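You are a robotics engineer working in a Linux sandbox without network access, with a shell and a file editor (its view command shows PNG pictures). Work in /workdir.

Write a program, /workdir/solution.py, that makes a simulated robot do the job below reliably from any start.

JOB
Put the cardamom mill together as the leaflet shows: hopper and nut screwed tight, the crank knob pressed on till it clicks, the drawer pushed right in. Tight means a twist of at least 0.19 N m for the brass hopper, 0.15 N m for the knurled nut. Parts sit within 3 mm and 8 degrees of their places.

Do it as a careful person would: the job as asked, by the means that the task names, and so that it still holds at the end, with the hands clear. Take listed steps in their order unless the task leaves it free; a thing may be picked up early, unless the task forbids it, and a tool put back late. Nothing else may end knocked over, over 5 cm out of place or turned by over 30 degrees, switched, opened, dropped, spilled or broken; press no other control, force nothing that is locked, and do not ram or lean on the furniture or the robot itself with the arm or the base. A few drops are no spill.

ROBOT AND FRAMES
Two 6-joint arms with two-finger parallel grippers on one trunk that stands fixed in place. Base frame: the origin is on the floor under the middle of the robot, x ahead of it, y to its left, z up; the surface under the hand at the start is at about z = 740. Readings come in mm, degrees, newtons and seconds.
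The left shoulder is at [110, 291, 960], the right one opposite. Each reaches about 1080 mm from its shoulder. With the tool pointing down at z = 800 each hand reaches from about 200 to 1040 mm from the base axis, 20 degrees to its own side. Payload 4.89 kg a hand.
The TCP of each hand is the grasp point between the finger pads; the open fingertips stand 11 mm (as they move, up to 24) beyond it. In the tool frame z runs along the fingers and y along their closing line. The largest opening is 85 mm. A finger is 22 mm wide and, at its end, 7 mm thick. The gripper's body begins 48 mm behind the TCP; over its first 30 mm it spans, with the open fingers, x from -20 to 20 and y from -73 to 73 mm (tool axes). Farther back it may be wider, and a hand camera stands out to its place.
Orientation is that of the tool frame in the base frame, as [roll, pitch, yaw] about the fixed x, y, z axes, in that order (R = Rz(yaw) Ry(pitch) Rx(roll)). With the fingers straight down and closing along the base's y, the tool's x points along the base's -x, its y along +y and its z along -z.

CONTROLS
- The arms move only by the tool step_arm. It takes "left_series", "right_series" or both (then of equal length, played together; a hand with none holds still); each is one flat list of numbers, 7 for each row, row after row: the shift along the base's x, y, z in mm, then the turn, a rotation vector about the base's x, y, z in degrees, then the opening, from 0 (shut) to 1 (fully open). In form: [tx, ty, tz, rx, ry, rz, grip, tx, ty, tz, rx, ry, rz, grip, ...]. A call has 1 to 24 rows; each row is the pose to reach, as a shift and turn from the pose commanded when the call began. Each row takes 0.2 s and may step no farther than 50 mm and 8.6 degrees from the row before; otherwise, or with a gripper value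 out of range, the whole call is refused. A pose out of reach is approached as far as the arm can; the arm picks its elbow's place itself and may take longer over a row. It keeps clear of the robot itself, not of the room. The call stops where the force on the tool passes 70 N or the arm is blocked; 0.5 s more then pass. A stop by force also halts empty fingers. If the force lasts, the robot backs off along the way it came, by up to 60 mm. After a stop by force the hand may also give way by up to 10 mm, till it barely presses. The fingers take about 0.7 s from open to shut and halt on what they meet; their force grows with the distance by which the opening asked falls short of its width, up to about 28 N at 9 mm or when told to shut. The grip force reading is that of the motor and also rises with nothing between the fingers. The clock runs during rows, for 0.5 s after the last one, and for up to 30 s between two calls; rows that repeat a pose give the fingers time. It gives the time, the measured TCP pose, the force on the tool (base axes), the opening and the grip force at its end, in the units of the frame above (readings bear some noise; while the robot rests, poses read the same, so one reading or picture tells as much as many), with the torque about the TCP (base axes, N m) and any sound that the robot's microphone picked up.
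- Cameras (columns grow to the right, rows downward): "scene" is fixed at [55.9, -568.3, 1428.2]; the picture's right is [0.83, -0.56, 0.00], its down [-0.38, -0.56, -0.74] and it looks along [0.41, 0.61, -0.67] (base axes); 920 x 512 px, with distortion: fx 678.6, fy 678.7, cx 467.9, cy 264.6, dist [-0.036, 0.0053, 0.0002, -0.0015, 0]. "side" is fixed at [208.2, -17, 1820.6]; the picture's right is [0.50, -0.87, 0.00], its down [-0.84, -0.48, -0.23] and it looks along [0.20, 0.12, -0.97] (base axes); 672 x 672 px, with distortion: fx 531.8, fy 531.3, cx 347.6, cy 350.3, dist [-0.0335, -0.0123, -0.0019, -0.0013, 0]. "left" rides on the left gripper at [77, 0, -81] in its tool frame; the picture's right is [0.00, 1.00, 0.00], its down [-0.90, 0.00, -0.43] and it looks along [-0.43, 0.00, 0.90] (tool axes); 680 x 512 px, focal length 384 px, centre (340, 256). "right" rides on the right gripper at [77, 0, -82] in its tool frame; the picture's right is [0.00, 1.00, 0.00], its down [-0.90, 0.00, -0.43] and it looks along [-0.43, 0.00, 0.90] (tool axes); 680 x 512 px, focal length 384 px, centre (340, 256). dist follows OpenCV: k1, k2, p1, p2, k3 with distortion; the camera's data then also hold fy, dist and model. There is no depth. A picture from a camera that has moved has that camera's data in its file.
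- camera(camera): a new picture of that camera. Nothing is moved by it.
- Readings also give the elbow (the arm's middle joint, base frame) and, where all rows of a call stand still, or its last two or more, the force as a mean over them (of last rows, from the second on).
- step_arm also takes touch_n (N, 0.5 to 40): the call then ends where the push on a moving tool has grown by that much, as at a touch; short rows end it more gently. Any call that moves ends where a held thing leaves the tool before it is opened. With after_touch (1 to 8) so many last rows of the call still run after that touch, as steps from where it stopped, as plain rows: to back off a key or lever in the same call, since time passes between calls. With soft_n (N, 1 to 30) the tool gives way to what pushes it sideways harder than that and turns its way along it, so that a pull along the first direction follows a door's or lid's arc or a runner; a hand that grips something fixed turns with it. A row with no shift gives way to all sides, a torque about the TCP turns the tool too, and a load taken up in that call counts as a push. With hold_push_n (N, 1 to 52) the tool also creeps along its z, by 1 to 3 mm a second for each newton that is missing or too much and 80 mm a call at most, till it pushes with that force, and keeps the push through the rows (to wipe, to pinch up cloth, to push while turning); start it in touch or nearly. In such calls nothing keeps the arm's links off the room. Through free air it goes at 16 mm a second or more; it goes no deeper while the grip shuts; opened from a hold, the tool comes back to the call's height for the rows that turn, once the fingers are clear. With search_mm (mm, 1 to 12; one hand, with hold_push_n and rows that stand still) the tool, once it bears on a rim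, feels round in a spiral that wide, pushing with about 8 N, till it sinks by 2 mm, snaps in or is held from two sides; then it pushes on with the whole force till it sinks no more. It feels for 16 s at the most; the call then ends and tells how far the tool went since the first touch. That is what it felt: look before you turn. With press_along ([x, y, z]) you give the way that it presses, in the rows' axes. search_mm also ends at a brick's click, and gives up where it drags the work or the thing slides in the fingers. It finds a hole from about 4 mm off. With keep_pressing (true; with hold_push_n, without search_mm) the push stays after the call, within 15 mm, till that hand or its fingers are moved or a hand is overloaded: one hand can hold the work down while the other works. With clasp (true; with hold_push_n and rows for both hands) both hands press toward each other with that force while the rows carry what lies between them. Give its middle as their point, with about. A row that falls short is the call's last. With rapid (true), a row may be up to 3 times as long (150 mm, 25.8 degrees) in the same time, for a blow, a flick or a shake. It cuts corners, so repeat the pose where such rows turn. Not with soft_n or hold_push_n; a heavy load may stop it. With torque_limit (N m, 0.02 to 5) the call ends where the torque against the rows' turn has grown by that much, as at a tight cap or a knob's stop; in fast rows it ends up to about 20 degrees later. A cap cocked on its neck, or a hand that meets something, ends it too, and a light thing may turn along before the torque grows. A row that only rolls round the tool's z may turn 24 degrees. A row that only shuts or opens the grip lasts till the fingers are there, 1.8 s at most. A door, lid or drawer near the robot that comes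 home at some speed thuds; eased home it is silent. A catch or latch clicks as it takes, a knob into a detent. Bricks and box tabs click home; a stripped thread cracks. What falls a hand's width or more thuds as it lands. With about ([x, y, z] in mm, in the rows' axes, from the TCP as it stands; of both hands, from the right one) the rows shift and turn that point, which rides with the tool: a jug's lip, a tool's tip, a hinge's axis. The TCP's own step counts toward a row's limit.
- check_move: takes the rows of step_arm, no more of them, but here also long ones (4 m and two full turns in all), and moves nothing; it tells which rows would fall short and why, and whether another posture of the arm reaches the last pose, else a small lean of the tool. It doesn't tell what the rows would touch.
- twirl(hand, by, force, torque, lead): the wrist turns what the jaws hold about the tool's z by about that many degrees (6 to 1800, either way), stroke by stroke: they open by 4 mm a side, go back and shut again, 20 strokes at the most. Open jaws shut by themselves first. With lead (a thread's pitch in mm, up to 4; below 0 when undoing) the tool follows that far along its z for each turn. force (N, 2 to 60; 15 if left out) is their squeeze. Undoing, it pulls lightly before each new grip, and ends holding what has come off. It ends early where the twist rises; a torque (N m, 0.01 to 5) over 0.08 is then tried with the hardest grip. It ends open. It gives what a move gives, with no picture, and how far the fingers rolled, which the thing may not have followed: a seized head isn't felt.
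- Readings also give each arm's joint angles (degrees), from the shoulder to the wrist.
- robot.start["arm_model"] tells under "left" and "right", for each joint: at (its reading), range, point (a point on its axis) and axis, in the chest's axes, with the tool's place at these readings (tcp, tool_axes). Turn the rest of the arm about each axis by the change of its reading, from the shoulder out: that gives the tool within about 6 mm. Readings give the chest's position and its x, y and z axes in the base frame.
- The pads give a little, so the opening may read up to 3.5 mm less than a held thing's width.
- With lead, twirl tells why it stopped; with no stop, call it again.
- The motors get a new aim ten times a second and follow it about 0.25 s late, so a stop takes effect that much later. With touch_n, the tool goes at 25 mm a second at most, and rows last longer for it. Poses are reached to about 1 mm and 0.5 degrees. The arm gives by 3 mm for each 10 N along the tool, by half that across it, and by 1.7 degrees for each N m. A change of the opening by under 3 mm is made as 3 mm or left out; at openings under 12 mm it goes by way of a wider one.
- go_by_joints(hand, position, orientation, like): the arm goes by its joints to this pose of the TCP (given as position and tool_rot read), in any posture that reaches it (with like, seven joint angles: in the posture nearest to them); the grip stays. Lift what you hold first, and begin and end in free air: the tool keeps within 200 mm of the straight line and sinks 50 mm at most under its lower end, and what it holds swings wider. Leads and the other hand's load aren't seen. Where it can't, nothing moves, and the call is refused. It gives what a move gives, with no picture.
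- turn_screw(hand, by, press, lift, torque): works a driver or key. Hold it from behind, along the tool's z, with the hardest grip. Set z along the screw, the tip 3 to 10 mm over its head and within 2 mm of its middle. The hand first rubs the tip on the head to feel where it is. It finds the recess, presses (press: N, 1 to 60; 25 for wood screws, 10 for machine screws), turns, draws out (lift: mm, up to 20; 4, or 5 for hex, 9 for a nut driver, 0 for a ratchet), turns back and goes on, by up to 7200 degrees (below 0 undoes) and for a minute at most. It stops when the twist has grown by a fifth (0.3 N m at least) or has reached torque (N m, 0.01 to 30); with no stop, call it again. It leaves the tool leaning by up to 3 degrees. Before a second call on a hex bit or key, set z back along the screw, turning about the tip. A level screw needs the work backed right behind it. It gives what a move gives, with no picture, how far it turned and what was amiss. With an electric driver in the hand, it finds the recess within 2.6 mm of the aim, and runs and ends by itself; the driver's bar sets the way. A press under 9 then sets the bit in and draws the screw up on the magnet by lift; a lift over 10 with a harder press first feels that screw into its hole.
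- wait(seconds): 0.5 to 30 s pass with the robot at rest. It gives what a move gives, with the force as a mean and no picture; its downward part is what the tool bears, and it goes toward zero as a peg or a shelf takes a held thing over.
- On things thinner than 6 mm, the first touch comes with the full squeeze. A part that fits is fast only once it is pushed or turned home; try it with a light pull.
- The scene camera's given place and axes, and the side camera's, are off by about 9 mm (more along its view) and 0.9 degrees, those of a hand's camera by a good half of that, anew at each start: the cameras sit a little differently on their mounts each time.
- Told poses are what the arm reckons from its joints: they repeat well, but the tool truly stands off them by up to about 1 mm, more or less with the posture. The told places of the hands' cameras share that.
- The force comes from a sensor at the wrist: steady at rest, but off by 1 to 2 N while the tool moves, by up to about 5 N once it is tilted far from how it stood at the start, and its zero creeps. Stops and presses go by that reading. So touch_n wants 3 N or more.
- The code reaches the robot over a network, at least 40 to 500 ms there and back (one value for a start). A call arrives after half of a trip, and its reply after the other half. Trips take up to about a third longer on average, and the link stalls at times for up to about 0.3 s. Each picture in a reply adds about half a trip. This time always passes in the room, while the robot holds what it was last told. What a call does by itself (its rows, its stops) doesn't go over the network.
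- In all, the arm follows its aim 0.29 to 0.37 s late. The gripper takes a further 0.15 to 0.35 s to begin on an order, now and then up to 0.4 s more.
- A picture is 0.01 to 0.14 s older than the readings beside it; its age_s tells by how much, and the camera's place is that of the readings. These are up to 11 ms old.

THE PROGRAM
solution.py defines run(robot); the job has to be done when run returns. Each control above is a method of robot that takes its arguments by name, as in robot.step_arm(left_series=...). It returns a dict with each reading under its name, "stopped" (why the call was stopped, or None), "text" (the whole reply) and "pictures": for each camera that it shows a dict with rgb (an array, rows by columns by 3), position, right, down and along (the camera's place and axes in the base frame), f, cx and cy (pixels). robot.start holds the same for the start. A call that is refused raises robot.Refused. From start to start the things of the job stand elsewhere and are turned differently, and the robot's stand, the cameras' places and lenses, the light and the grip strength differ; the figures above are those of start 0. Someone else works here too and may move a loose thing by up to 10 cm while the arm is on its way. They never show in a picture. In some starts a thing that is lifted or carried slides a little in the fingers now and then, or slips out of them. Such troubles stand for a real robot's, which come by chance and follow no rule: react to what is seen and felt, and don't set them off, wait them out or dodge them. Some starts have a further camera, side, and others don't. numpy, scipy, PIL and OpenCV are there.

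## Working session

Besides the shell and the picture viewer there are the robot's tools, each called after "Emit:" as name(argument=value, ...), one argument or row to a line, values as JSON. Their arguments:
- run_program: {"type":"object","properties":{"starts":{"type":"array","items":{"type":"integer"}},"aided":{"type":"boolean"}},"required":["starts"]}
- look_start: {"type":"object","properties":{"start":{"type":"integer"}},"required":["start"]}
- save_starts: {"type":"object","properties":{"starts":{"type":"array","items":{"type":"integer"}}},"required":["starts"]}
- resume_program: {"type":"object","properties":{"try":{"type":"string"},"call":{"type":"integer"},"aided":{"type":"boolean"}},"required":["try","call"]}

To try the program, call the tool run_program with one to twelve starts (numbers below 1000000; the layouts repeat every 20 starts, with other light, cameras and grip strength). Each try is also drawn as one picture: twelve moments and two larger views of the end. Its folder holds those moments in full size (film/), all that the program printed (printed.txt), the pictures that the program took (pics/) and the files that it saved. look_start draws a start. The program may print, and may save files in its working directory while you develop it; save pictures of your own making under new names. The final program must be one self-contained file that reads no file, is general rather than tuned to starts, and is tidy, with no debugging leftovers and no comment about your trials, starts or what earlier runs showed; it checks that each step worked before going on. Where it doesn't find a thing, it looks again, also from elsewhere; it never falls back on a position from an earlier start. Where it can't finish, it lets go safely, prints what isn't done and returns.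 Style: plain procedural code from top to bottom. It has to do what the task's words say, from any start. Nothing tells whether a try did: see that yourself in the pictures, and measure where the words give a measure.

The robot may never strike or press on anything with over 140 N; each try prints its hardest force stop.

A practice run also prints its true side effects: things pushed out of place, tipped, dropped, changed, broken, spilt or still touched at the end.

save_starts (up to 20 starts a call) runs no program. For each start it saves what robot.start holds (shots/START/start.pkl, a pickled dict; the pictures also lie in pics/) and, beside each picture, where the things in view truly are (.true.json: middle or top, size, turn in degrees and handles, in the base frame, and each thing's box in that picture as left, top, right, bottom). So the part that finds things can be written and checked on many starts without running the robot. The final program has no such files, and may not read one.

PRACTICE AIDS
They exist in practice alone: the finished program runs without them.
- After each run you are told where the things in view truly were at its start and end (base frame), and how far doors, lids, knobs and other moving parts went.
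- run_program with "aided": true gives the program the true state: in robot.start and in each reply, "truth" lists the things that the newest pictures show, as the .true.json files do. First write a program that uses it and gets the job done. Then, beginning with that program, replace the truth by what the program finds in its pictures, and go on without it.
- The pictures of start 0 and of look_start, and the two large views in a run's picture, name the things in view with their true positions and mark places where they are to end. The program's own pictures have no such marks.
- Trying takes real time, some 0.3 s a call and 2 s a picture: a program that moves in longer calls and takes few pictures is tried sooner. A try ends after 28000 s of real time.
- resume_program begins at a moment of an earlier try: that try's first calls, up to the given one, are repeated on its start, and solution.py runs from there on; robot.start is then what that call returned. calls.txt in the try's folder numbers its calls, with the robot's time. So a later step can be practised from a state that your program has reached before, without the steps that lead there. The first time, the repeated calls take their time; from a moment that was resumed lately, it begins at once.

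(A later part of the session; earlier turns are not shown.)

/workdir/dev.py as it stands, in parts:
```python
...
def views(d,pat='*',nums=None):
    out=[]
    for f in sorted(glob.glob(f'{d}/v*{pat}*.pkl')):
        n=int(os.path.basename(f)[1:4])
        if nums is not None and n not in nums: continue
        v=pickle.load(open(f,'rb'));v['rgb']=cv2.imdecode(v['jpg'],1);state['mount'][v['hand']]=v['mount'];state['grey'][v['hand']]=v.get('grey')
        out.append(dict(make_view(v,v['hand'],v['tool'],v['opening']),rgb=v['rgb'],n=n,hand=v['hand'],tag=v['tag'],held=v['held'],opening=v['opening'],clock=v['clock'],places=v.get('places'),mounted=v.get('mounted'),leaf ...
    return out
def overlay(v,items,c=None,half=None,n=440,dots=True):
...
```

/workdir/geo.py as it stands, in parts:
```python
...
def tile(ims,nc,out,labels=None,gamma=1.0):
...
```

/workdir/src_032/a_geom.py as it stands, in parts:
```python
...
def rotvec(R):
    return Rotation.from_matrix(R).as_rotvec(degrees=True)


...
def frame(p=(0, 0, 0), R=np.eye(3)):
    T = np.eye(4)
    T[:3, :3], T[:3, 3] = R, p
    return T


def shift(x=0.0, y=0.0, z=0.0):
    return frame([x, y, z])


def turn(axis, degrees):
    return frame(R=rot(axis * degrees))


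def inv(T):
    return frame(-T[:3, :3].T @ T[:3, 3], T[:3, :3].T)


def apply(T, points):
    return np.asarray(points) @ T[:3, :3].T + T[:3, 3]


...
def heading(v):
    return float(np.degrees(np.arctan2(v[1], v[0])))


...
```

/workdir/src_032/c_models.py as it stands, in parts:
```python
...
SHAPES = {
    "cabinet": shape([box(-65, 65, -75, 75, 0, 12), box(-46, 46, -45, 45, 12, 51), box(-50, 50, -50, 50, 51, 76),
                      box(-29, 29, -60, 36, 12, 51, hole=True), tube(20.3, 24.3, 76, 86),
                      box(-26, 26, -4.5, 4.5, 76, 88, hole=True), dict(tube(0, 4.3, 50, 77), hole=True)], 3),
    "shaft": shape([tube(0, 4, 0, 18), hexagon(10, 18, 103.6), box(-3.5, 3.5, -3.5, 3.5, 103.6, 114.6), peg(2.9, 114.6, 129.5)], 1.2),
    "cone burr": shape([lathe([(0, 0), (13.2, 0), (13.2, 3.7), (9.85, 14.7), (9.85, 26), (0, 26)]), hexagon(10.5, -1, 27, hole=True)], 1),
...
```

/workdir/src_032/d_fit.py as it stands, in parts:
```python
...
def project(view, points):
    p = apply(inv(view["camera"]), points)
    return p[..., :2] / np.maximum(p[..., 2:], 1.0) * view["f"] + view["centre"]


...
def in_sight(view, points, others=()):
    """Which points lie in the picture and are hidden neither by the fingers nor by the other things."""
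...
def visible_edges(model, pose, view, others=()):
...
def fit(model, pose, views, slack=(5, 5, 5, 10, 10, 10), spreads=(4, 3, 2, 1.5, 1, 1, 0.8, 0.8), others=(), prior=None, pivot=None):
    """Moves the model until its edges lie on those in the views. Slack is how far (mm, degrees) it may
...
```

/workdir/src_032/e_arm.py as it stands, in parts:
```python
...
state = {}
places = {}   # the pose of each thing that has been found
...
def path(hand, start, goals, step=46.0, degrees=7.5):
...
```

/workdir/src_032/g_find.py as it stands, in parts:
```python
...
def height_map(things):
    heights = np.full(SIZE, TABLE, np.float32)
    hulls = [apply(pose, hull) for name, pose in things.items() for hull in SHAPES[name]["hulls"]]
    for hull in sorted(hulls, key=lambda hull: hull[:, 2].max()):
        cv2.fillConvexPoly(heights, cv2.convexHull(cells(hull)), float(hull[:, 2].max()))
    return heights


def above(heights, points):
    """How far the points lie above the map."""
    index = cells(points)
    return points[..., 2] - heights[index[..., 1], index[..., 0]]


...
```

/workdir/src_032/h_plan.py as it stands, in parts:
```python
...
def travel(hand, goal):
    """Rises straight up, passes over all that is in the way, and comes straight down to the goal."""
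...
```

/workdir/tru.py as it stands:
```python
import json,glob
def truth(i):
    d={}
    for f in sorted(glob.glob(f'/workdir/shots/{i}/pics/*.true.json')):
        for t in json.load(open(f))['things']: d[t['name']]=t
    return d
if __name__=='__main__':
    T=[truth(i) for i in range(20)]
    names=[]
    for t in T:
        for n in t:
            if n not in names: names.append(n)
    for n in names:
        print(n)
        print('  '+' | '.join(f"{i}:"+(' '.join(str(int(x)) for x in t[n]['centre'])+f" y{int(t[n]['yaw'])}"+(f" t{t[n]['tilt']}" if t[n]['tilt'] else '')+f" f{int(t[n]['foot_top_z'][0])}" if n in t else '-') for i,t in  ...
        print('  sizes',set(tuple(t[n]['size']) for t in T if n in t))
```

View /tmp/o.png

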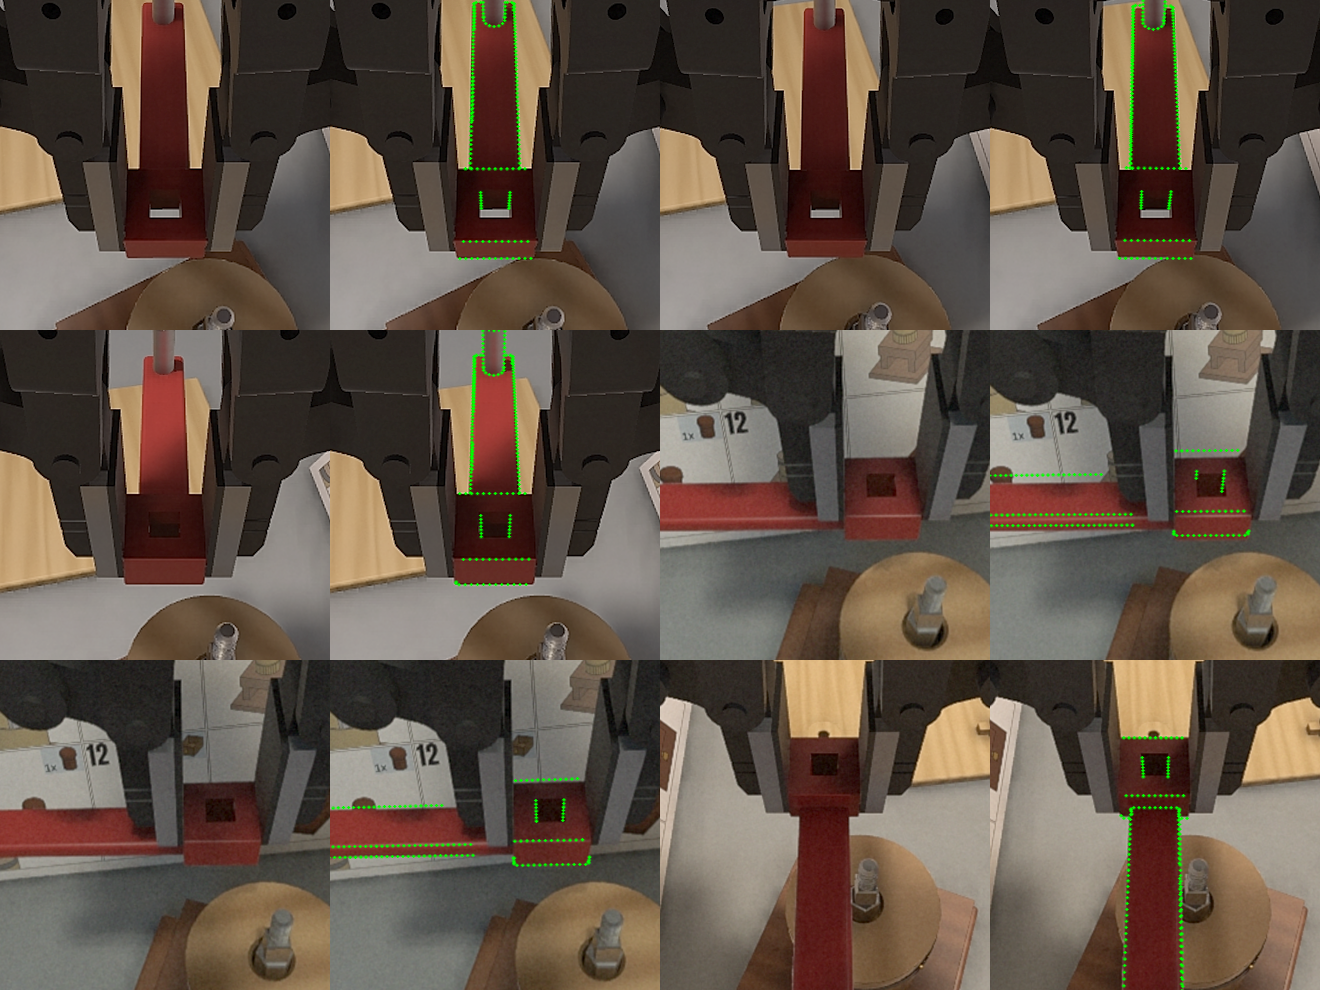

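```bash
cd /workdir && grep -v "still\|flips\|search" runs/032_start148/log.txt | sed -n 1,90p | cut -c1-330
```

```text
[0 v0 c0] == survey cpu 0
[31 v6 c9] cal right [ 79.     8.74 -85.37] fingers [ 0.27 -0.51  1.17] 0.96
[62 v12 c17] cal left [ 77.23  -1.05 -89.63] fingers [0.3  0.03 0.14] 0.97
[62 v12 c17] leaflet 623 [640.75  44.95 740.  ] yaw -95.5 tilt [0. 0.] 0.5801729999949666 (np.float64(-232.27775418605114), np.float64(215.2001587320074))
[62 v12 c17] == cabinet cpu 46
[114 v14 c21] cabinet [522.05  63.22 739.54] yaw -5.9 tilt [-0.   -0.01] 0.68 moved [ 0.2   0.57 -0.46]
[114 v14 c21] cabinet [522.04  63.24 739.41] yaw -5.9 tilt [-0.   -0.02]
[114 v14 c21] shift cabinet by [ 0. 20.  0.] yaw -12.0 tilt [-0.  0.]
[122 v15 c23] cabinet [522.33  62.82 739.24] yaw -5.9 tilt [-0.01 -0.02] 0.70 moved [ 0.33 -0.39 -0.18]
[128 v15 c25] grip on mill left 48.1 [-0.07  0.13 -0.22] [-0.2 -0.3  0.5]
[131 v15 c27] == cabinet cpu 48
[147 v17 c31] cabinet [523.94  82.88 739.55] yaw -17.5 tilt [-0.01 -0.03] 0.64 moved [-0.08 -0.3   0.13]
[147 v17 c31] cabinet [523.95  82.91 739.59] yaw -17.5 tilt [-0.01 -0.04]
[147 v17 c31] == shaft pick cpu 49
[156 v19 c33] close shaft [514.85 -82.19 750.04] yaw 89.4 tilt [ 0.04 -0.05] 0.65 unlike 1.0
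[156 v19 c33] route shaft left True pick [514.92 -82.29 861.84   0.05   0.04 -24.12] place [523.94  82.87 907.39   0.    -0.    52.49] 0.0
[164 v20 c35] close shaft [514.81 -82.17 749.99] yaw 89.3 tilt [ 0.07 -0.06] 0.63 unlike 1.2
[170 v20 c37] gripped shaft 9.9 off [-0.16 -0.14  0.09] F [-0.3 -0.2 -0.3]
[172 v20 c38] == shaft put cpu 54
[177 v21 c39] held shaft | [ 2.8   0.97 -0.05] [-0.48  1.23 -0.59] 0.26 | [-14.04   2.04   3.07] [ -0.71 -10.53  -1.04] 0.38
[177 v21 c39] cabinet [524.7   81.12 739.6 ] yaw -18.7 tilt [-0.01 -0.04] 0.18 moved [ 1.25 -1.48  0.01]
[177 v21 c39] TROUBLE shaft the cabinet isn't where it was
[196 v21 c44] == survey cpu 56
[252 v33 c60] == shaft pick cpu 104
[289 v35 c62] close shaft [341.51  46.33 745.22] yaw -116.5 tilt [ 51.31 -25.51] 0.70 unlike 1.1
[289 v35 c62] route shaft left False pick [382.75  25.83 763.9    0.07   0.14   8.99] place [342.    64.75 763.8    0.    -0.   -55.63] 2.25
[297 v36 c64] close shaft [341.47  46.3  745.13] yaw -116.5 tilt [ 51.31 -25.5 ] 0.70 unlike 1.1
[302 v36 c66] gripped shaft 11.7 off [-0.28  0.11 -1.14] F [-0.1  0.1 -0.4]
[316 v36 c71] == shaft pick cpu 109
[324 v38 c74] close shaft [342.49 109.97 744.5 ] yaw 0.1 tilt [ -0.02 -57.3 ] 0.66 unlike 1.5
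[324 v38 c74] route shaft left True pick [342.44   4.19 767.24  19.8   -0.01 -41.39] place [499.47 115.52 901.85 -34.53 -60.89  -5.88] 1.2
[330 v39 c76] close shaft [342.61 109.93 744.63] yaw 0.0 tilt [ -0.04 -57.3 ] 0.67 unlike 2.2
[336 v39 c78] gripped shaft 0.0 off [-0.11  2.41 -8.  ] F [ 1.4 -1.6 15.4]
[340 v39 c80] TROUBLE shaft the grip on the shaft failed
[346 v39 c81] == survey cpu 112
[402 v51 c97] == shaft pick cpu 163
[440 v53 c99] close shaft [345.42 110.24 744.87] yaw -1.0 tilt [ -0.97 -57.29] 0.67 unlike 1.7
[440 v53 c99] route shaft left True pick [343.63   4.4  767.2   20.02  -0.34 -42.24] place [499.46 115.49 901.85 -34.44 -60.94  -5.82] 1.2
[447 v54 c101] close shaft [345.46 110.18 744.88] yaw -1.0 tilt [ -0.97 -57.29] 0.65 unlike 2.2
[452 v54 c103] gripped shaft 11.7 off [ 0.11 -0.   -0.44] F [-0.4 -0.6 -0.5]
[455 v54 c104] == shaft put cpu 166
[460 v55 c105] held shaft | [ 1.16 -0.72 -0.51] [ 0.68  0.37 -0.43] 0.25 | [  3.28  -0.95 -25.01] [ 0.55 15.34 -0.72] 0.34
[460 v55 c105] cabinet out of sight
[463 v55 c106]    call step_arm None ['left hand out of reach, approached as far as the arm can: row 5 (row 5: joint 4 at its end (1 is at the shoulder); short by 5.0 mm and 2.0 degrees)']
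[464 v55 c107]    call step_arm None ['left hand out of reach, approached as far as the arm can: row 1 (row 1: joint 4 at its end (1 is at the shoulder); short by 9.0 mm and 2.0 degrees)']
[464 v55 c107] TROUBLE shaft the left arm was held up
[474 v55 c109] TROUBLE shaft the shaft slipped out
[479 v55 c110] == survey cpu 167
[534 v67 c126] == shaft pick cpu 198
[574 v69 c128] close shaft [279.17  96.73 745.25] yaw -83.6 tilt [56.92  6.62] 0.77 unlike 2.4
[574 v69 c128] route shaft left True pick [384.43 108.96 767.03  -2.35  20.18  26.28] place [ 530.13  123.85  901.85  -60.59   35.05 -152.64] 1.2
[581 v70 c130] close shaft [279.19  96.62 745.19] yaw -83.5 tilt [56.91  6.65] 0.71 unlike 2.6
[586 v70 c132] gripped shaft 0.0 off [-0.01 -0.12 -8.08] F [ 0.3  0.9 20.3]
[590 v70 c134] TROUBLE shaft the grip on the shaft failed
[596 v70 c135] == survey cpu 200
[652 v82 c151] == shaft pick cpu 253
[690 v84 c153] close shaft [278.87 105.67 745.35] yaw 91.0 tilt [57.29  1.14] 0.69 unlike 2.8
[690 v84 c153] route shaft left True pick [384.78 107.77 767.31  -0.4   20.21  21.96] place [ 530.1   123.86  901.85  -60.63   34.98 -152.6 ] 1.2
[697 v85 c155] close shaft [278.75 105.7  745.4 ] yaw 91.0 tilt [57.29  1.16] 0.71 unlike 2.9
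[703 v85 c157] gripped shaft 11.7 off [-0.29 -0.94 -0.06] F [-1.1 -1.8 -0.3]
[705 v85 c158] == shaft put cpu 256
[712 v86 c160] held shaft | [-0.35 -0.01  1.65] [-0.24 -0.94  0.49] 0.74 | [-0.44 -0.02  0.19] [-0.35  0.42  0.44] 0.74
[712 v86 c160] cabinet out of sight
[719 v86 c162] peck shaft [0. 0. 0.] 3 z 56.1 goal 56.0 F [ 1.6 -2.9  0.5] lat [-0.53  0.2 ]
[721 v86 c163] == shaft inspect cpu 257
[728 v88 c166] cabinet [519.29 105.03 739.83] yaw -19.7 tilt [-0. -0.] 0.74 moved [ 0.16  0.64 -0.17]
[728 v88 c166] spin [519.07 104.92 795.65] yaw 0.4 tilt [-0.17 -0.34] 0.72 [518.97 104.75 795.64] yaw 0.3 tilt [-0.1  -0.23] 0.72
[728 v88 c166] shaft tip [ -0.27  -1.04 185.31] 0.4 0.72
[728 v88 c166] inspect shaft [-0.25 -0.65 55.83] yaw 20.0 tilt [ 0.01 -0.06] far -0.2 score 0.72
[728 v88 c166] == cone burr pick cpu 259
[747 v90 c170] close cone burr [ 472.98 -245.74  739.99] yaw 15.8 tilt [ 0.22 -0.16] 0.54 unlike 0.7
[747 v90 c170] route cone burr right True pick [ 473.13 -245.85  779.1     0.16    0.22  -10.63] place [519.29 105.03 854.94   0.    -0.     1.56] 0.0
[754 v91 c172] close cone burr [ 473.05 -245.74  739.98] yaw 14.7 tilt [ 0.02 -0.15] 0.54 unlike 0.8
[760 v91 c174] gripped cone burr 17.7 off [-0.24 -0.03 -0.11] F [ 0.4 -0.7  1.1]
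[762 v91 c175] == cone burr put cpu 263
[766 v92 c176] held cone burr | [-1.51  0.1  -0.02] [ 0.33 -0.51 -2.27] 0.41 | [-2.85  0.05  1.32] [-0.29 -0.93 -9.14] 0.50
[766 v92 c176] cabinet [519.02 104.15 739.74] yaw -19.8 tilt [-0.   -0.01] 0.70 moved [ 0.05 -0.92 -0.09]
[766 v92 c176] spin [518.91 104.35 795.81] yaw -1.2 tilt [0.2  0.05] 0.52 [518.87 104.41 795.89] yaw -1.0 tilt [0.2  0.01] 0.52
[766 v92 c176] shaft tip [  0.2    0.43 185.57] -1.2 0.52
[780 v92 c179] peck cone burr [0. 0. 0.] 3 z 101.0 goal 100.6 F [0.  0.3 0.4] lat [ 0.17 -0.56]
[782 v92 c180] == cone burr inspect cpu 264
[789 v94 c183] cabinet [519.15 104.35 739.83] yaw -19.7 tilt [-0.   -0.01] 0.63 moved [0.05 0.24 0.1 ]
[789 v94 c183] inspect cone burr [-0.25  0.16 77.17] yaw 78.5 tilt [-0.8  -0.63] far 1.2 score 0.56
[789 v94 c183] == ring burr pick cpu 265
[803 v96 c186] close ring burr [562.43 456.16 739.5 ] yaw -167.0 tilt [0.44 0.25] 0.70 unlike 0.4
[803 v96 c186] route ring burr left True pick [570.92 461.64 774.14 -16.57  25.61   9.12] place [528.95 104.4  850.55  -0.15  30.    14.68] 0.25
[810 v97 c188] close ring burr [562.42 456.18 739.44] yaw -167.0 tilt [0.27 0.09] 0.78 unlike 0.7
[816 v97 c190] gripped ring burr 38.5 off [ 0.21 -0.39 -0.57] F [-0.8 -1.9 -0.2]
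[818 v97 c191] == ring burr put cpu 267
[822 v98 c192] held ring burr | [-0.01 -0.44 -0.37] [ 0.23 -0.66 -0.09] 0.68 | [ 0.17 -0.47 -0.62] [ 0.31 -0.66 -0.17] 0.68
```

```bash
cd /workdir && cat runs/03[12]_*/log.txt runs/02[89]*/log.txt | grep " held " | grep -v call | python3 -c "
import sys,re
for l in sys.stdin:
    s=[float(x) for x in re.findall(r'\] (\d\.\d\d)',l)]
    if len(s)==2 and s[1]>s[0]+0.079: print(re.sub(r'\s+',' ',l.strip())[:170])
"
```

```text
[1266 v168 c325] held nut | [1.46 0.47 0.29] [0.03 2.26 0.03] 0.49 | [-0.4 0.52 2.25] [0.09 0.93 0.05] 0.62
[398 v57 c113] held cone burr | [-0.88 -0.23 0.16] [-0.02 -0.54 1.74] 0.38 | [-2.59 0.07 2.01] [ 0.13 -1.07 7.91] 0.47
[853 v114 c229] held crank | [ 0.23 -0.15 0.21] [ 0.33 -1.74 0.03] 0.58 | [-1.56 0.55 1.72] [-1.6 -7.06 0.03] 0.71
[688 v84 c176] held hopper | [ 1.89 -0.08 0.37] [0.23 1.66 0.66] 0.38 | [0.16 0.39 4.39] [-0.41 -0.13 0.33] 0.67
[756 v85 c212] held hopper | [ 2.25 -0.52 0.32] [0.19 1.29 0.28] 0.28 | [0.12 0.27 6.31] [-0.3 -0.23 1.04] 0.69
[166 v24 c45] held cone burr | [-0.38 0.64 -0.02] [-0.05 -0.04 -3.87] 0.37 | [-1.21 0.05 1.06] [ 0.2 -0.23 -12.58] 0.55
[491 v54 c126] held crank | [-0.06 0.31 -0.26] [-1.56 -0.32 -0.62] 0.71 | [ 1.82 0.26 -2.9 ] [-1.92 0.9 -0.65] 0.80
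[1066 v91 c314] held knob | [ 0.61 -0.32 -0.37] [ 0.02 -0.34 -0.19] 0.78 | [ 2.12 -0.3 -1.82] [ 0.07 1.32 -0.23] 0.90
[177 v21 c39] held shaft | [ 2.8 0.97 -0.05] [-0.48 1.23 -0.59] 0.26 | [-14.04 2.04 3.07] [ -0.71 -10.53 -1.04] 0.38
[460 v55 c105] held shaft | [ 1.16 -0.72 -0.51] [ 0.68 0.37 -0.43] 0.25 | [ 3.28 -0.95 -25.01] [ 0.55 15.34 -0.72] 0.34
[766 v92 c176] held cone burr | [-1.51 0.1 -0.02] [ 0.33 -0.51 -2.27] 0.41 | [-2.85 0.05 1.32] [-0.29 -0.93 -9.14] 0.50
[869 v76 c193] held knob | [ 0.15 0.02 -0.13] [ 0.15 -0.26 0.06] 0.58 | [ 0.65 -0. -1.59] [ 0.57 -2.43 0.78] 0.66
[474 v54 c122] held crank | [ 1.18 -0.13 0.13] [ 0.37 0.17 -0.2 ] 0.27 | [-0.59 -0.42 3.28] [ 1.24 1.37 -2.62] 0.47
[877 v79 c205] held knob | [ 0.12 0.12 -0.14] [-0.04 0.03 0. ] 0.74 | [ 0.77 0.15 -1.94] [ 0.05 -2.92 0.01] 0.88
[287 v39 c85] held hopper | [ 1.15 -0.11 0.6 ] [ 0.26 0.27 -0.2 ] 0.48 | [0.43 0.04 2.42] [ 0.08 -0.25 0.04] 0.59
[787 v87 c200] held knob | [-0.24 -0.3 0.25] [ 0.04 -0.81 -0.09] 0.74 | [ 0.61 -0.52 -2.31] [ 0.14 -2.69 -0.31] 0.88
[1011 v85 c249] held knob | [ 0.32 -0.14 -0.66] [0. 0.1 0.01] 0.76 | [ 0.74 -0.13 -1.5 ] [ 0.01 -0.4 0.08] 0.86
[261 v36 c76] held hopper | [1.67 0.29 0.41] [ 0. 1.58 -0.06] 0.42 | [1. 0.29 2.57] [ 0.04 -2.17 -0.96] 0.56
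[518 v68 c139] held crank | [-0.18 0.01 0.21] [-0.98 -0.49 0.06] 0.59 | [-0.94 -0.5 1.18] [ 0.81 -1.28 0.9 ] 0.68
[793 v111 c228] held nut | [ 2.11 -0.4 0.32] [-0.09 2.48 -0.01] 0.51 | [-0.38 -0.47 3.14] [-0.08 0.93 0.06] 0.69
[847 v73 c199] held knob | [ 0.01 0.05 -0.26] [ 0.39 1.16 -0.02] 0.57 | [ 0.25 0.07 -1.35] [ 0.05 -2.75 0.14] 0.69
[759 v87 c237] held nut | [2.64 0.04 0.32] [ 0.03 2.05 -0.01] 0.43 | [-0.59 -0.07 3.66] [ 0.05 -0.13 -0.02] 0.63
[985 v94 c264] held knob | [ 0.14 -0.19 -0.18] [ 0.32 0.72 -0.03] 0.63 | [ 0.74 -0.26 -1.88] [ 0.43 -2.43 -0.42] 0.71
```

```bash
cd /workdir && python3 - <<'EOF'
from dev import *
ims=[]
for v in views('runs/032_start148',nums=[21,39,55,70]):
    P=dict(v['places']);P.update({n:v['tool']@h for hand,(n,h) in v['held'].items() if hand==v['hand']})
    im=v['rgb'].copy()
    p,t=visible_edges(SHAPES['shaft'],P['shaft'],v)
    for x,y in project(v,apply(P['shaft'],p))[::2]: cv2.circle(im,(int(x),int(y)),0,(0,255,0),-1)
    ims.append(im)
tile(ims,2,'/tmp/o.png')
EOF
sed -n '/== nut pick/,$p' runs/032_start148/log.txt | grep -v "still" | cut -c1-250
```

```text
[1441 v148 c402] == nut pick cpu 305
[1455 v150 c405] flips nut [0.59 0.3 ]
[1455 v150 c405] close nut [ 403.18 -155.03  749.49] yaw -5.7 tilt [-0.09  1.13] 0.62 unlike 0.9
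[1455 v150 c405] route nut right True pick [ 403.14 -154.5   776.63   -1.13   -0.09   -0.65] place [519.6  104.23 941.82   0.    -0.    77.78] 0.0
[1461 v151 c407] close nut [ 403.14 -155.    749.53] yaw -2.3 tilt [0.1  0.94] 0.57 unlike 1.8
[1466 v151 c409] gripped nut 23.9 off [-0.75  0.18  0.57] F [0.8 0.2 0.6]
[1468 v151 c410] == nut put cpu 307
[1470 v151 c411]    call step_arm stopped in row 4 (right hand): the held thing left the tool; the commanded pose is now the measured one []
[1470 v151 c411] TROUBLE nut the nut slipped out
[1475 v151 c412] == survey cpu 307
[1530 v163 c428] flips nut [0.55 0.54]
[1530 v163 c428] search nut [ 371.39 -171.24  764.94] yaw 179.0 tilt [1.05 2.24] 0.62 before 0.18 [0.28 0.28 0.28 0.27 0.03] [ 0.28 -1.1  -0.2 ]
[1530 v163 c428] == nut pick cpu 316
[1557 v165 c431] flips nut [0.42 0.35]
[1557 v165 c431] close nut [ 370.42 -171.87  764.71] yaw 179.0 tilt [4.68 2.78] 0.49 unlike 1.1
[1557 v165 c431] route nut right False pick [ 383.73 -168.43  776.89  -11.05   43.36   -0.2 ] place [ 391.19 -187.91  777.6    34.64   20.    132.64] 0.25
[1568 v166 c433] close nut [ 370.44 -171.85  764.68] yaw 178.8 tilt [4.82 2.76] 0.46 unlike 0.9
[1573 v166 c435] gripped nut 23.9 off [ 0.42 -0.16  0.12] F [ 1.   0.7 -0.5]
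[1589 v166 c440] == nut pick cpu 327
[1604 v168 c444] flips nut [0.56 0.22]
[1604 v168 c444] close nut [ 386.79 -179.67  762.02] yaw -147.2 tilt [-28.46  49.73] 0.59 unlike 3.6
[1604 v168 c444] route nut right False pick [ 374.86 -158.83  774.47  -44.16  -25.27   65.04] place [ 374.9  -171.59  773.82  -20.    -34.64  -64.6 ] 0.0
[1616 v169 c447] close nut [ 386.76 -179.48  762.01] yaw -148.9 tilt [-28.62  49.64] 0.49 unlike 3.4
[1622 v169 c449] gripped nut 23.9 off [ 0.46  0.32 -0.1 ] F [-0.7  1.3 -0.8]
[1624 v169 c450]    call step_arm stopped in row 5 (right hand): the held thing left the tool; the commanded pose is now the measured one []
[1624 v169 c450] TROUBLE nut the nut slipped out
[1631 v169 c452] == survey cpu 331
[1687 v181 c468] flips nut [0.31 0.26]
[1687 v181 c468] search nut [ 384.44 -170.57  748.89] yaw -0.2 tilt [-0.22 -1.54] 0.34 before 0.18 [0.07 0.07 0.05] [ 0.34 -0.87 -0.46]
[1687 v181 c468] TROUBLE nut the nut isn't found
[1704 v181 c469] == survey cpu 343
[1758 v193 c484] flips nut [0.27 0.19]
[1758 v193 c484] search nut [ 383.34 -173.93  744.39] yaw 103.8 tilt [-9.96 14.95] 0.36 before 0.18 [0.09 0.07 0.06 0.03] [ 0.34 -0.88 -0.49]
[1758 v193 c484] TROUBLE nut the nut isn't found
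```

View /tmp/o.png

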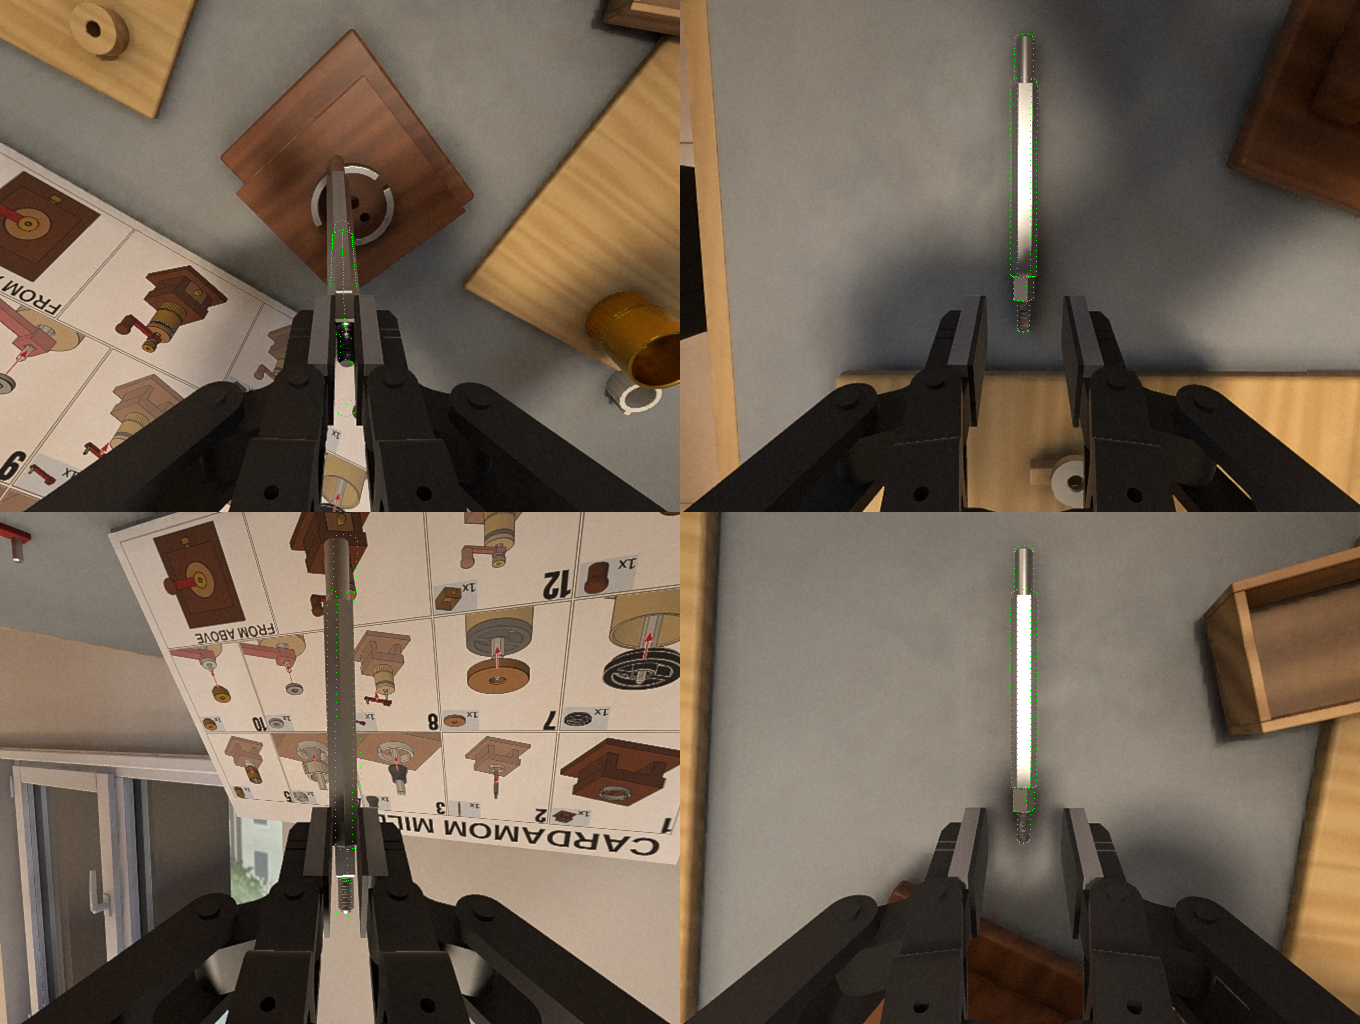

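```bash
cd /workdir && ls runs/032_start148 | grep -v "^v" ; ls runs/032_start148/film; sed -n 55,64p runs/032_start148/calls.txt | cut -c1-900; grep -n "still" runs/032_start148/log.txt | head -16
```

```text
calls.txt
film
film.png
log.txt
pics
printed.txt
solution.py
00_0s.png
01_38s.png
02_102s.png
03_172s.png
04_250s.png
05_369s.png
06_565s.png
07_800s.png
08_1050s.png
09_1296s.png
10_1514s.png
11_1773s.png
55 138.6 s check_move
56 144.4 s step_arm
57 146.8 s step_arm
58 147.1 s camera
59 149.8 s check_move
60 153.2 s step_arm
61 153.6 s camera
62 154.1 s check_move
63 155.8 s step_arm
64 156.1 s camera
55:[252 v33 c60] still draining board 0.54 0.2
56:[252 v33 c60] still bamboo board 0.63 0.2
57:[252 v33 c60] still cabinet 0.15 0.5
58:[252 v33 c60] still drawer 0.66 0.5
59:[252 v33 c60] still hopper 0.67 0.5
60:[252 v33 c60] still bearing ring 0.74 0.2
61:[252 v33 c60] still lid 0.75 0.3
62:[252 v33 c60] still ring burr 0.73 0.4
63:[252 v33 c60] still crank 0.63 0.8
64:[252 v33 c60] still knob 0.76 0.4
65:[252 v33 c60] still nut 0.69 1.0
66:[252 v33 c60] still cone burr 0.59 0.7
67:[252 v33 c60] still washer 0.70 0.6
68:[252 v33 c60] still shaft 0.08 1.6
87:[402 v51 c97] still draining board 0.55 0.3
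88:[402 v51 c97] still bamboo board 0.56 0.2
```

```bash
cd /workdir && python3 - <<'EOF'
from dev import *
ims=[]
c=np.array([382,-173,762.])
for nums in (range(165,170),range(170,182)):
  for v in views('runs/032_start148',nums=list(nums)):
    if in_sight(v,c[None])[0]:
        im=overlay(v,[(SHAPES['nut'],frame(c))],c=c,half=40,dots=False,n=330)
        cv2.putText(im,str(v['n']),(5,20),0,0.7,(255,255,255),2)
        ims.append(im)
tile(ims[:12],4,'/tmp/o.png')
EOF
```

```text
(no output)
```

View /tmp/o.png

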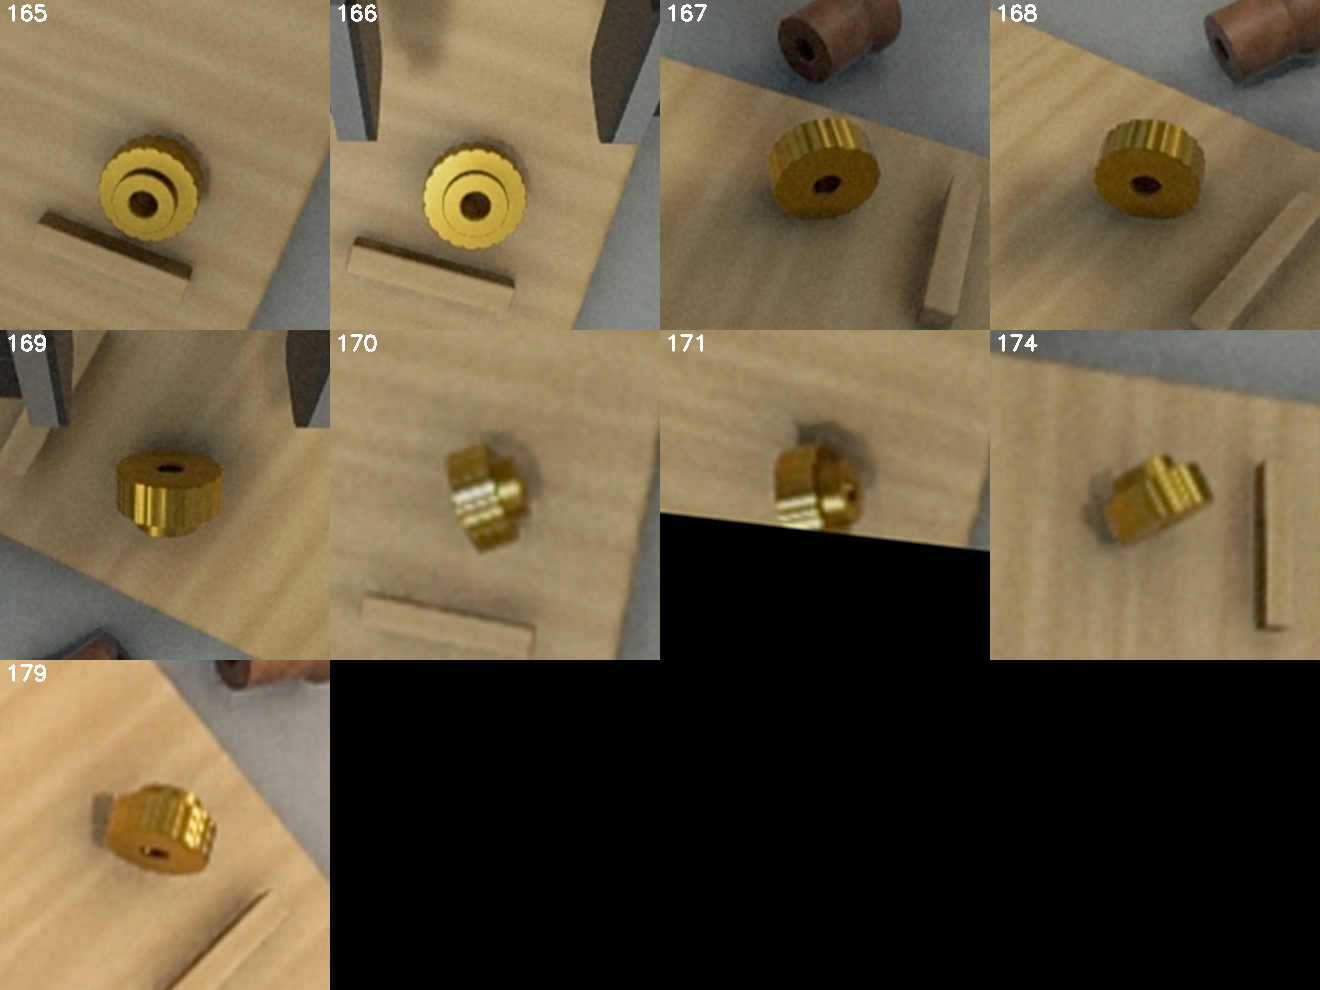

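```bash
cd /workdir && cat t19.py && cat > t21.py <<'EOF'
from dev import *
v=views('runs/032_start148',nums=[20,21])
places.update(v[1]['places']);SHAPES['leaflet']=v[1]['leaflet']
h='left';state['held']=dict(v[1]['held'])
pose=v[0]['places']['shaft'];held=state['held'][h][1]
state['aim']={h:shift(0,0,25)@pose@inv(held)};state['now']={'left_opening':10};state['grip']={h:0}
class R:
    def check_move(s,**k): return {'text':''}
state['robot']=R()
def move(hand,*goals,step=46.,degrees=7.5):
    for p in path(hand,state['aim'][hand],goals,step,degrees):
        print((p@held)[:3,3], heading(p[:3,0]), above(height_map(places),apply(p@held,SHAPES['shaft']['corners'])).min())
import dev;dev.move=move
dev.travel(h,v[1]['tool'])
print(places['cabinet'][:3,3])
EOF
python3 t21.py
```

```text
"""search after drops: t19.py start:name ..."""
from dev import *
import sys
for arg in sys.argv[1:]:
    s,name=arg.split(':');d=glob.glob(f'runs/03*_start{s}')[-1];name=name.replace('_',' ')
    L=open(d+'/log.txt').read().splitlines()
    k=[i for i,l in enumerate(L) if 'DROP '+name in l][0]
    ns=[int(re.search(r'v(\d+)',l)[1])+1 for l in L[k:] if '== survey' in l]
    nxt=[int(re.search(r'v(\d+)',l)[1]) for l in L[k+1:] if 'DROP' in l]+[9999]
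    QUIET[0]=1
    V0=views(d,nums=range(1,13));state['grey'].clear()
    V13=views(d,nums=[13,14]);P0=V13[0]['places'];SHAPES['leaflet']=V13[0]['leaflet']
    for h in HANDS: calibrate(h,[v for v in V0 if v['hand']==h])
    state['first']=V0,P0;QUIET[0]=0
    for i,n0 in enumerate([n for n in ns if n<nxt[0]][:3]):
        t0=time.time();V=views(d,nums=range(n0,n0+12));places.clear();places.update(V[0]['places']);places.pop(name,None);mounted.clear();mounted.update(V[0]['mounted'])
        state['surveys']=2+i
        print('##',s,name,n0,end=' ');search(name,V,edge_layers(V,V0),np.add([0,10,18],TABLE));print('  %.0fs'%(time.time()-t0),flush=True)
[514.85 -82.19 815.01] 119.22352040465748 48.00166697990892
[514.85 -82.19 815.01] 119.22352040465748 48.00166697990892
[515.78 -67.6  815.01] 126.18399349071665 48.00437039055953
[516.73 -53.02 815.01] 133.1744478783226 65.00423238897861
[517.69 -38.44 815.02] 140.1954100540723 65.00785562864644
[518.67 -23.86 815.02] 147.24735627336923 75.00337112970806
[519.66  -9.28 825.64] 154.33070391923658 85.62741638719365
[520.66   5.31 825.65] 161.445801578708 73.98567142643185
[521.69  19.9  835.63] 168.59291784555558 83.96725931565061
[522.72  34.51 835.63] 175.77222894068177 19.983644807429755
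[523.77  49.12 835.63] -177.01619467384828 19.983146780013612
[524.83  63.74 835.63] -169.7724024298179 10.000472429710953
[525.9   78.38 838.28] -162.49657820682012 12.651251151756583
[526.97  93.03 839.99] -155.1890549155255 14.360585927538295
[527.69 102.8  839.99] -150.3 14.360800486365179
[523.95  82.91 739.59]
```

```bash
cd /workdir && sed -n 65,82p runs/032_start148/calls.txt | cut -c1-200; python3 - <<'EOF'
from dev import *
vs=views('runs/032_start148',nums=[16,17,18,19,20,21])
ims=[]
for v in vs:
    im=v['rgb'].copy()
    P=vs[2]['places']
    p,t=visible_edges(SHAPES['cabinet'],P['cabinet'],v)
    for x,y in project(v,apply(P['cabinet'],p))[::2]: cv2.circle(im,(int(x),int(y)),1,(0,255,0),-1)
    cv2.putText(im,str(v['n']),(5,20),0,0.7,(255,255,255),2)
    ims.append(cv2.resize(im,None,fx=0.66,fy=0.66,interpolation=cv2.INTER_AREA))
tile(ims,3,'/tmp/o.png')
EOF
```

```text
65 161.8 s step_arm
66 162.2 s check_move
67 164.4 s step_arm
68 164.7 s camera
69 168.2 s step_arm
70 169.9 s step_arm
71 171.9 s step_arm
72 172.2 s check_move
73 176.6 s step_arm
74 176.9 s camera
75 179.1 s check_move
76 184.0 s step_arm
77 187.9 s step_arm
78 189.7 s step_arm
79 191.3 s step_arm
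80 191.6 s check_move
81 196.3 s step_arm
82 199.0 s step_arm
```

View /tmp/o.png

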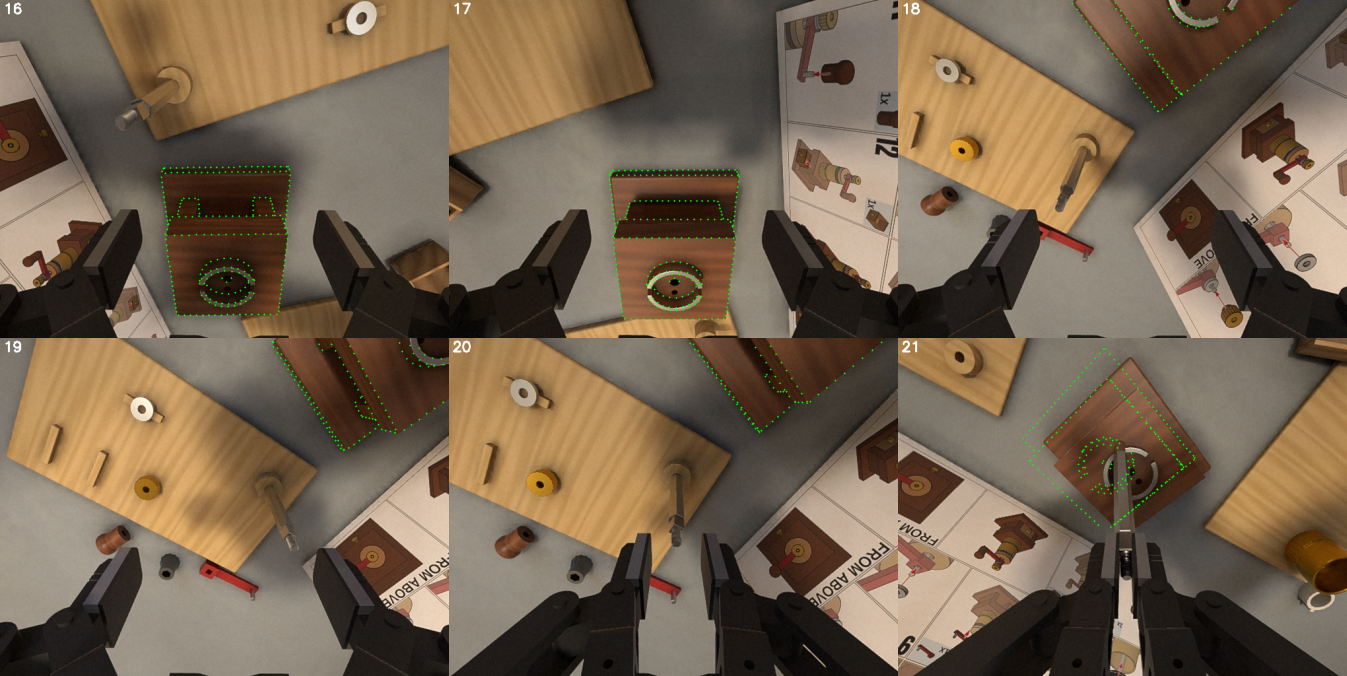

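```bash
cd /workdir && cat > t22.py <<'EOF'
from dev import *
ims=[]
for n in (21,55):
    v=views('runs/032_start148',nums=[n])[0]
    held=v['held']['left'][1];own=[dict(v,camera=v['mount'])];pads=apply(inv(held),Z*15)
    res=[]
    for x in (-6,0,6):
      for z in range(-4,26,4):
        for a in range(-30,31,5):
            p,s=fit(SHAPES['shaft'],shift(x,0,z+15)@turn(Y,a)@shift(0,0,-15)@held,own,(2,.5,2,1,5,5),(2.5,1.5,1,0.8),pivot=pads)
            res.append((s,p))
    res.sort(key=lambda r:-r[0])
    for s,p in res[:5]: print('%.2f'%s,apply(p,pads)-Z*15,rotvec(p[:3,:3]@held[:3,:3].T))
    ims+=[overlay(v,[(SHAPES['shaft'],v['tool']@res[0][1])],dots=k,n=660,half=75) for k in (0,1)]
tile(ims,2,'/tmp/o.png')
EOF
python3 t22.py
```

```text
Traceback (most recent call last):
  File "/workdir/t22.py", line 5, in <module>
    held=v['held']['left'][1];own=[dict(v,camera=v['mount'])];pads=apply(inv(held),Z*15)
                                                 ~^^^^^^^^^
KeyError: 'mount'
```

View /tmp/o.png

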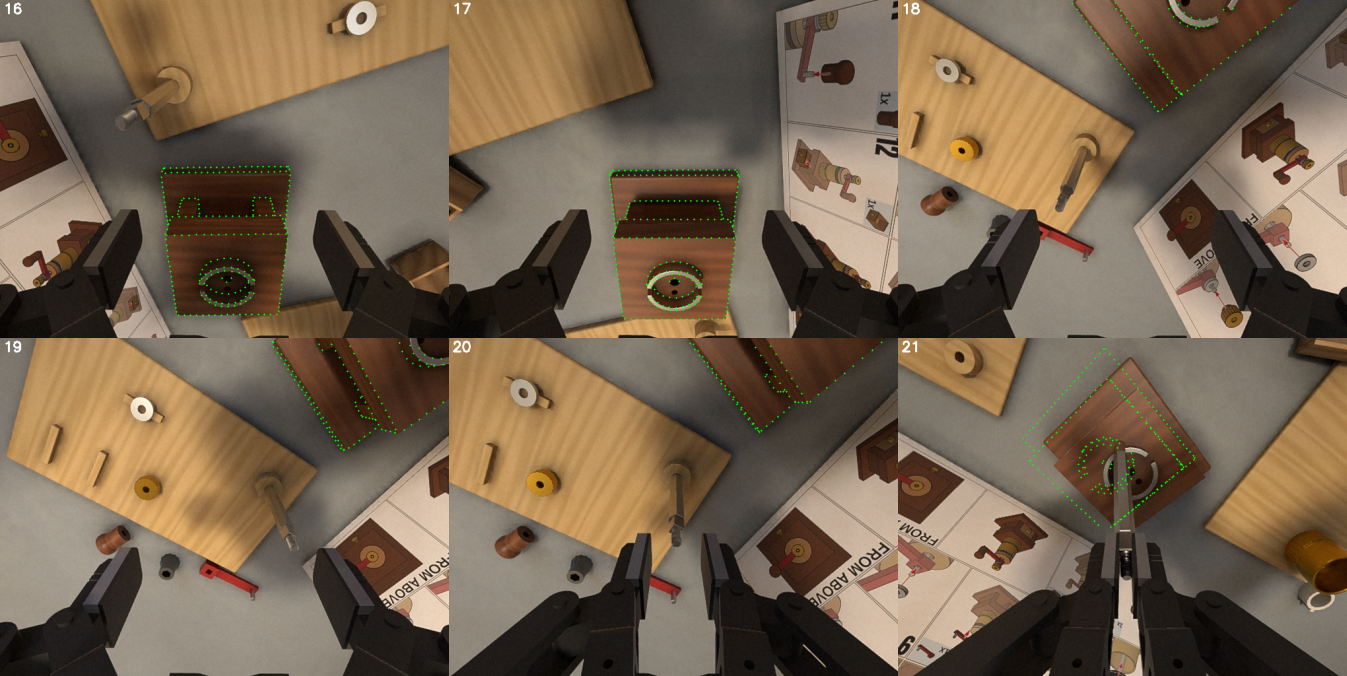

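```bash
cd /workdir && sed -i "s/v\['mount'\]/v['picture']['mount']/" t22.py && python3 t22.py
```

```text
0.38 [ 0.25  0.52 24.37] [0.47 5.22 0.92]
0.37 [ 5.31  0.06 20.61] [0.09 0.24 2.35]
0.37 [ 0.52  0.53 19.29] [0.26 1.74 2.2 ]
0.37 [-0.52  0.83 16.46] [ 0.52  4.69 -0.49]
0.37 [ 5.33  0.14 12.63] [0.04 0.02 1.72]
0.34 [-7.25  0.46  4.3 ] [ 0.58 12.99 -0.76]
0.33 [-0.89  0.39 -3.11] [-0.2  15.2  -0.74]
0.32 [-6.39  0.52  0.23] [ 0.24 16.29 -0.72]
0.32 [-6.49  0.52 -0.27] [ 0.56 10.59 -0.74]
0.32 [-6.17  0.53 -2.74] [-0.28 23.24 -0.47]
```

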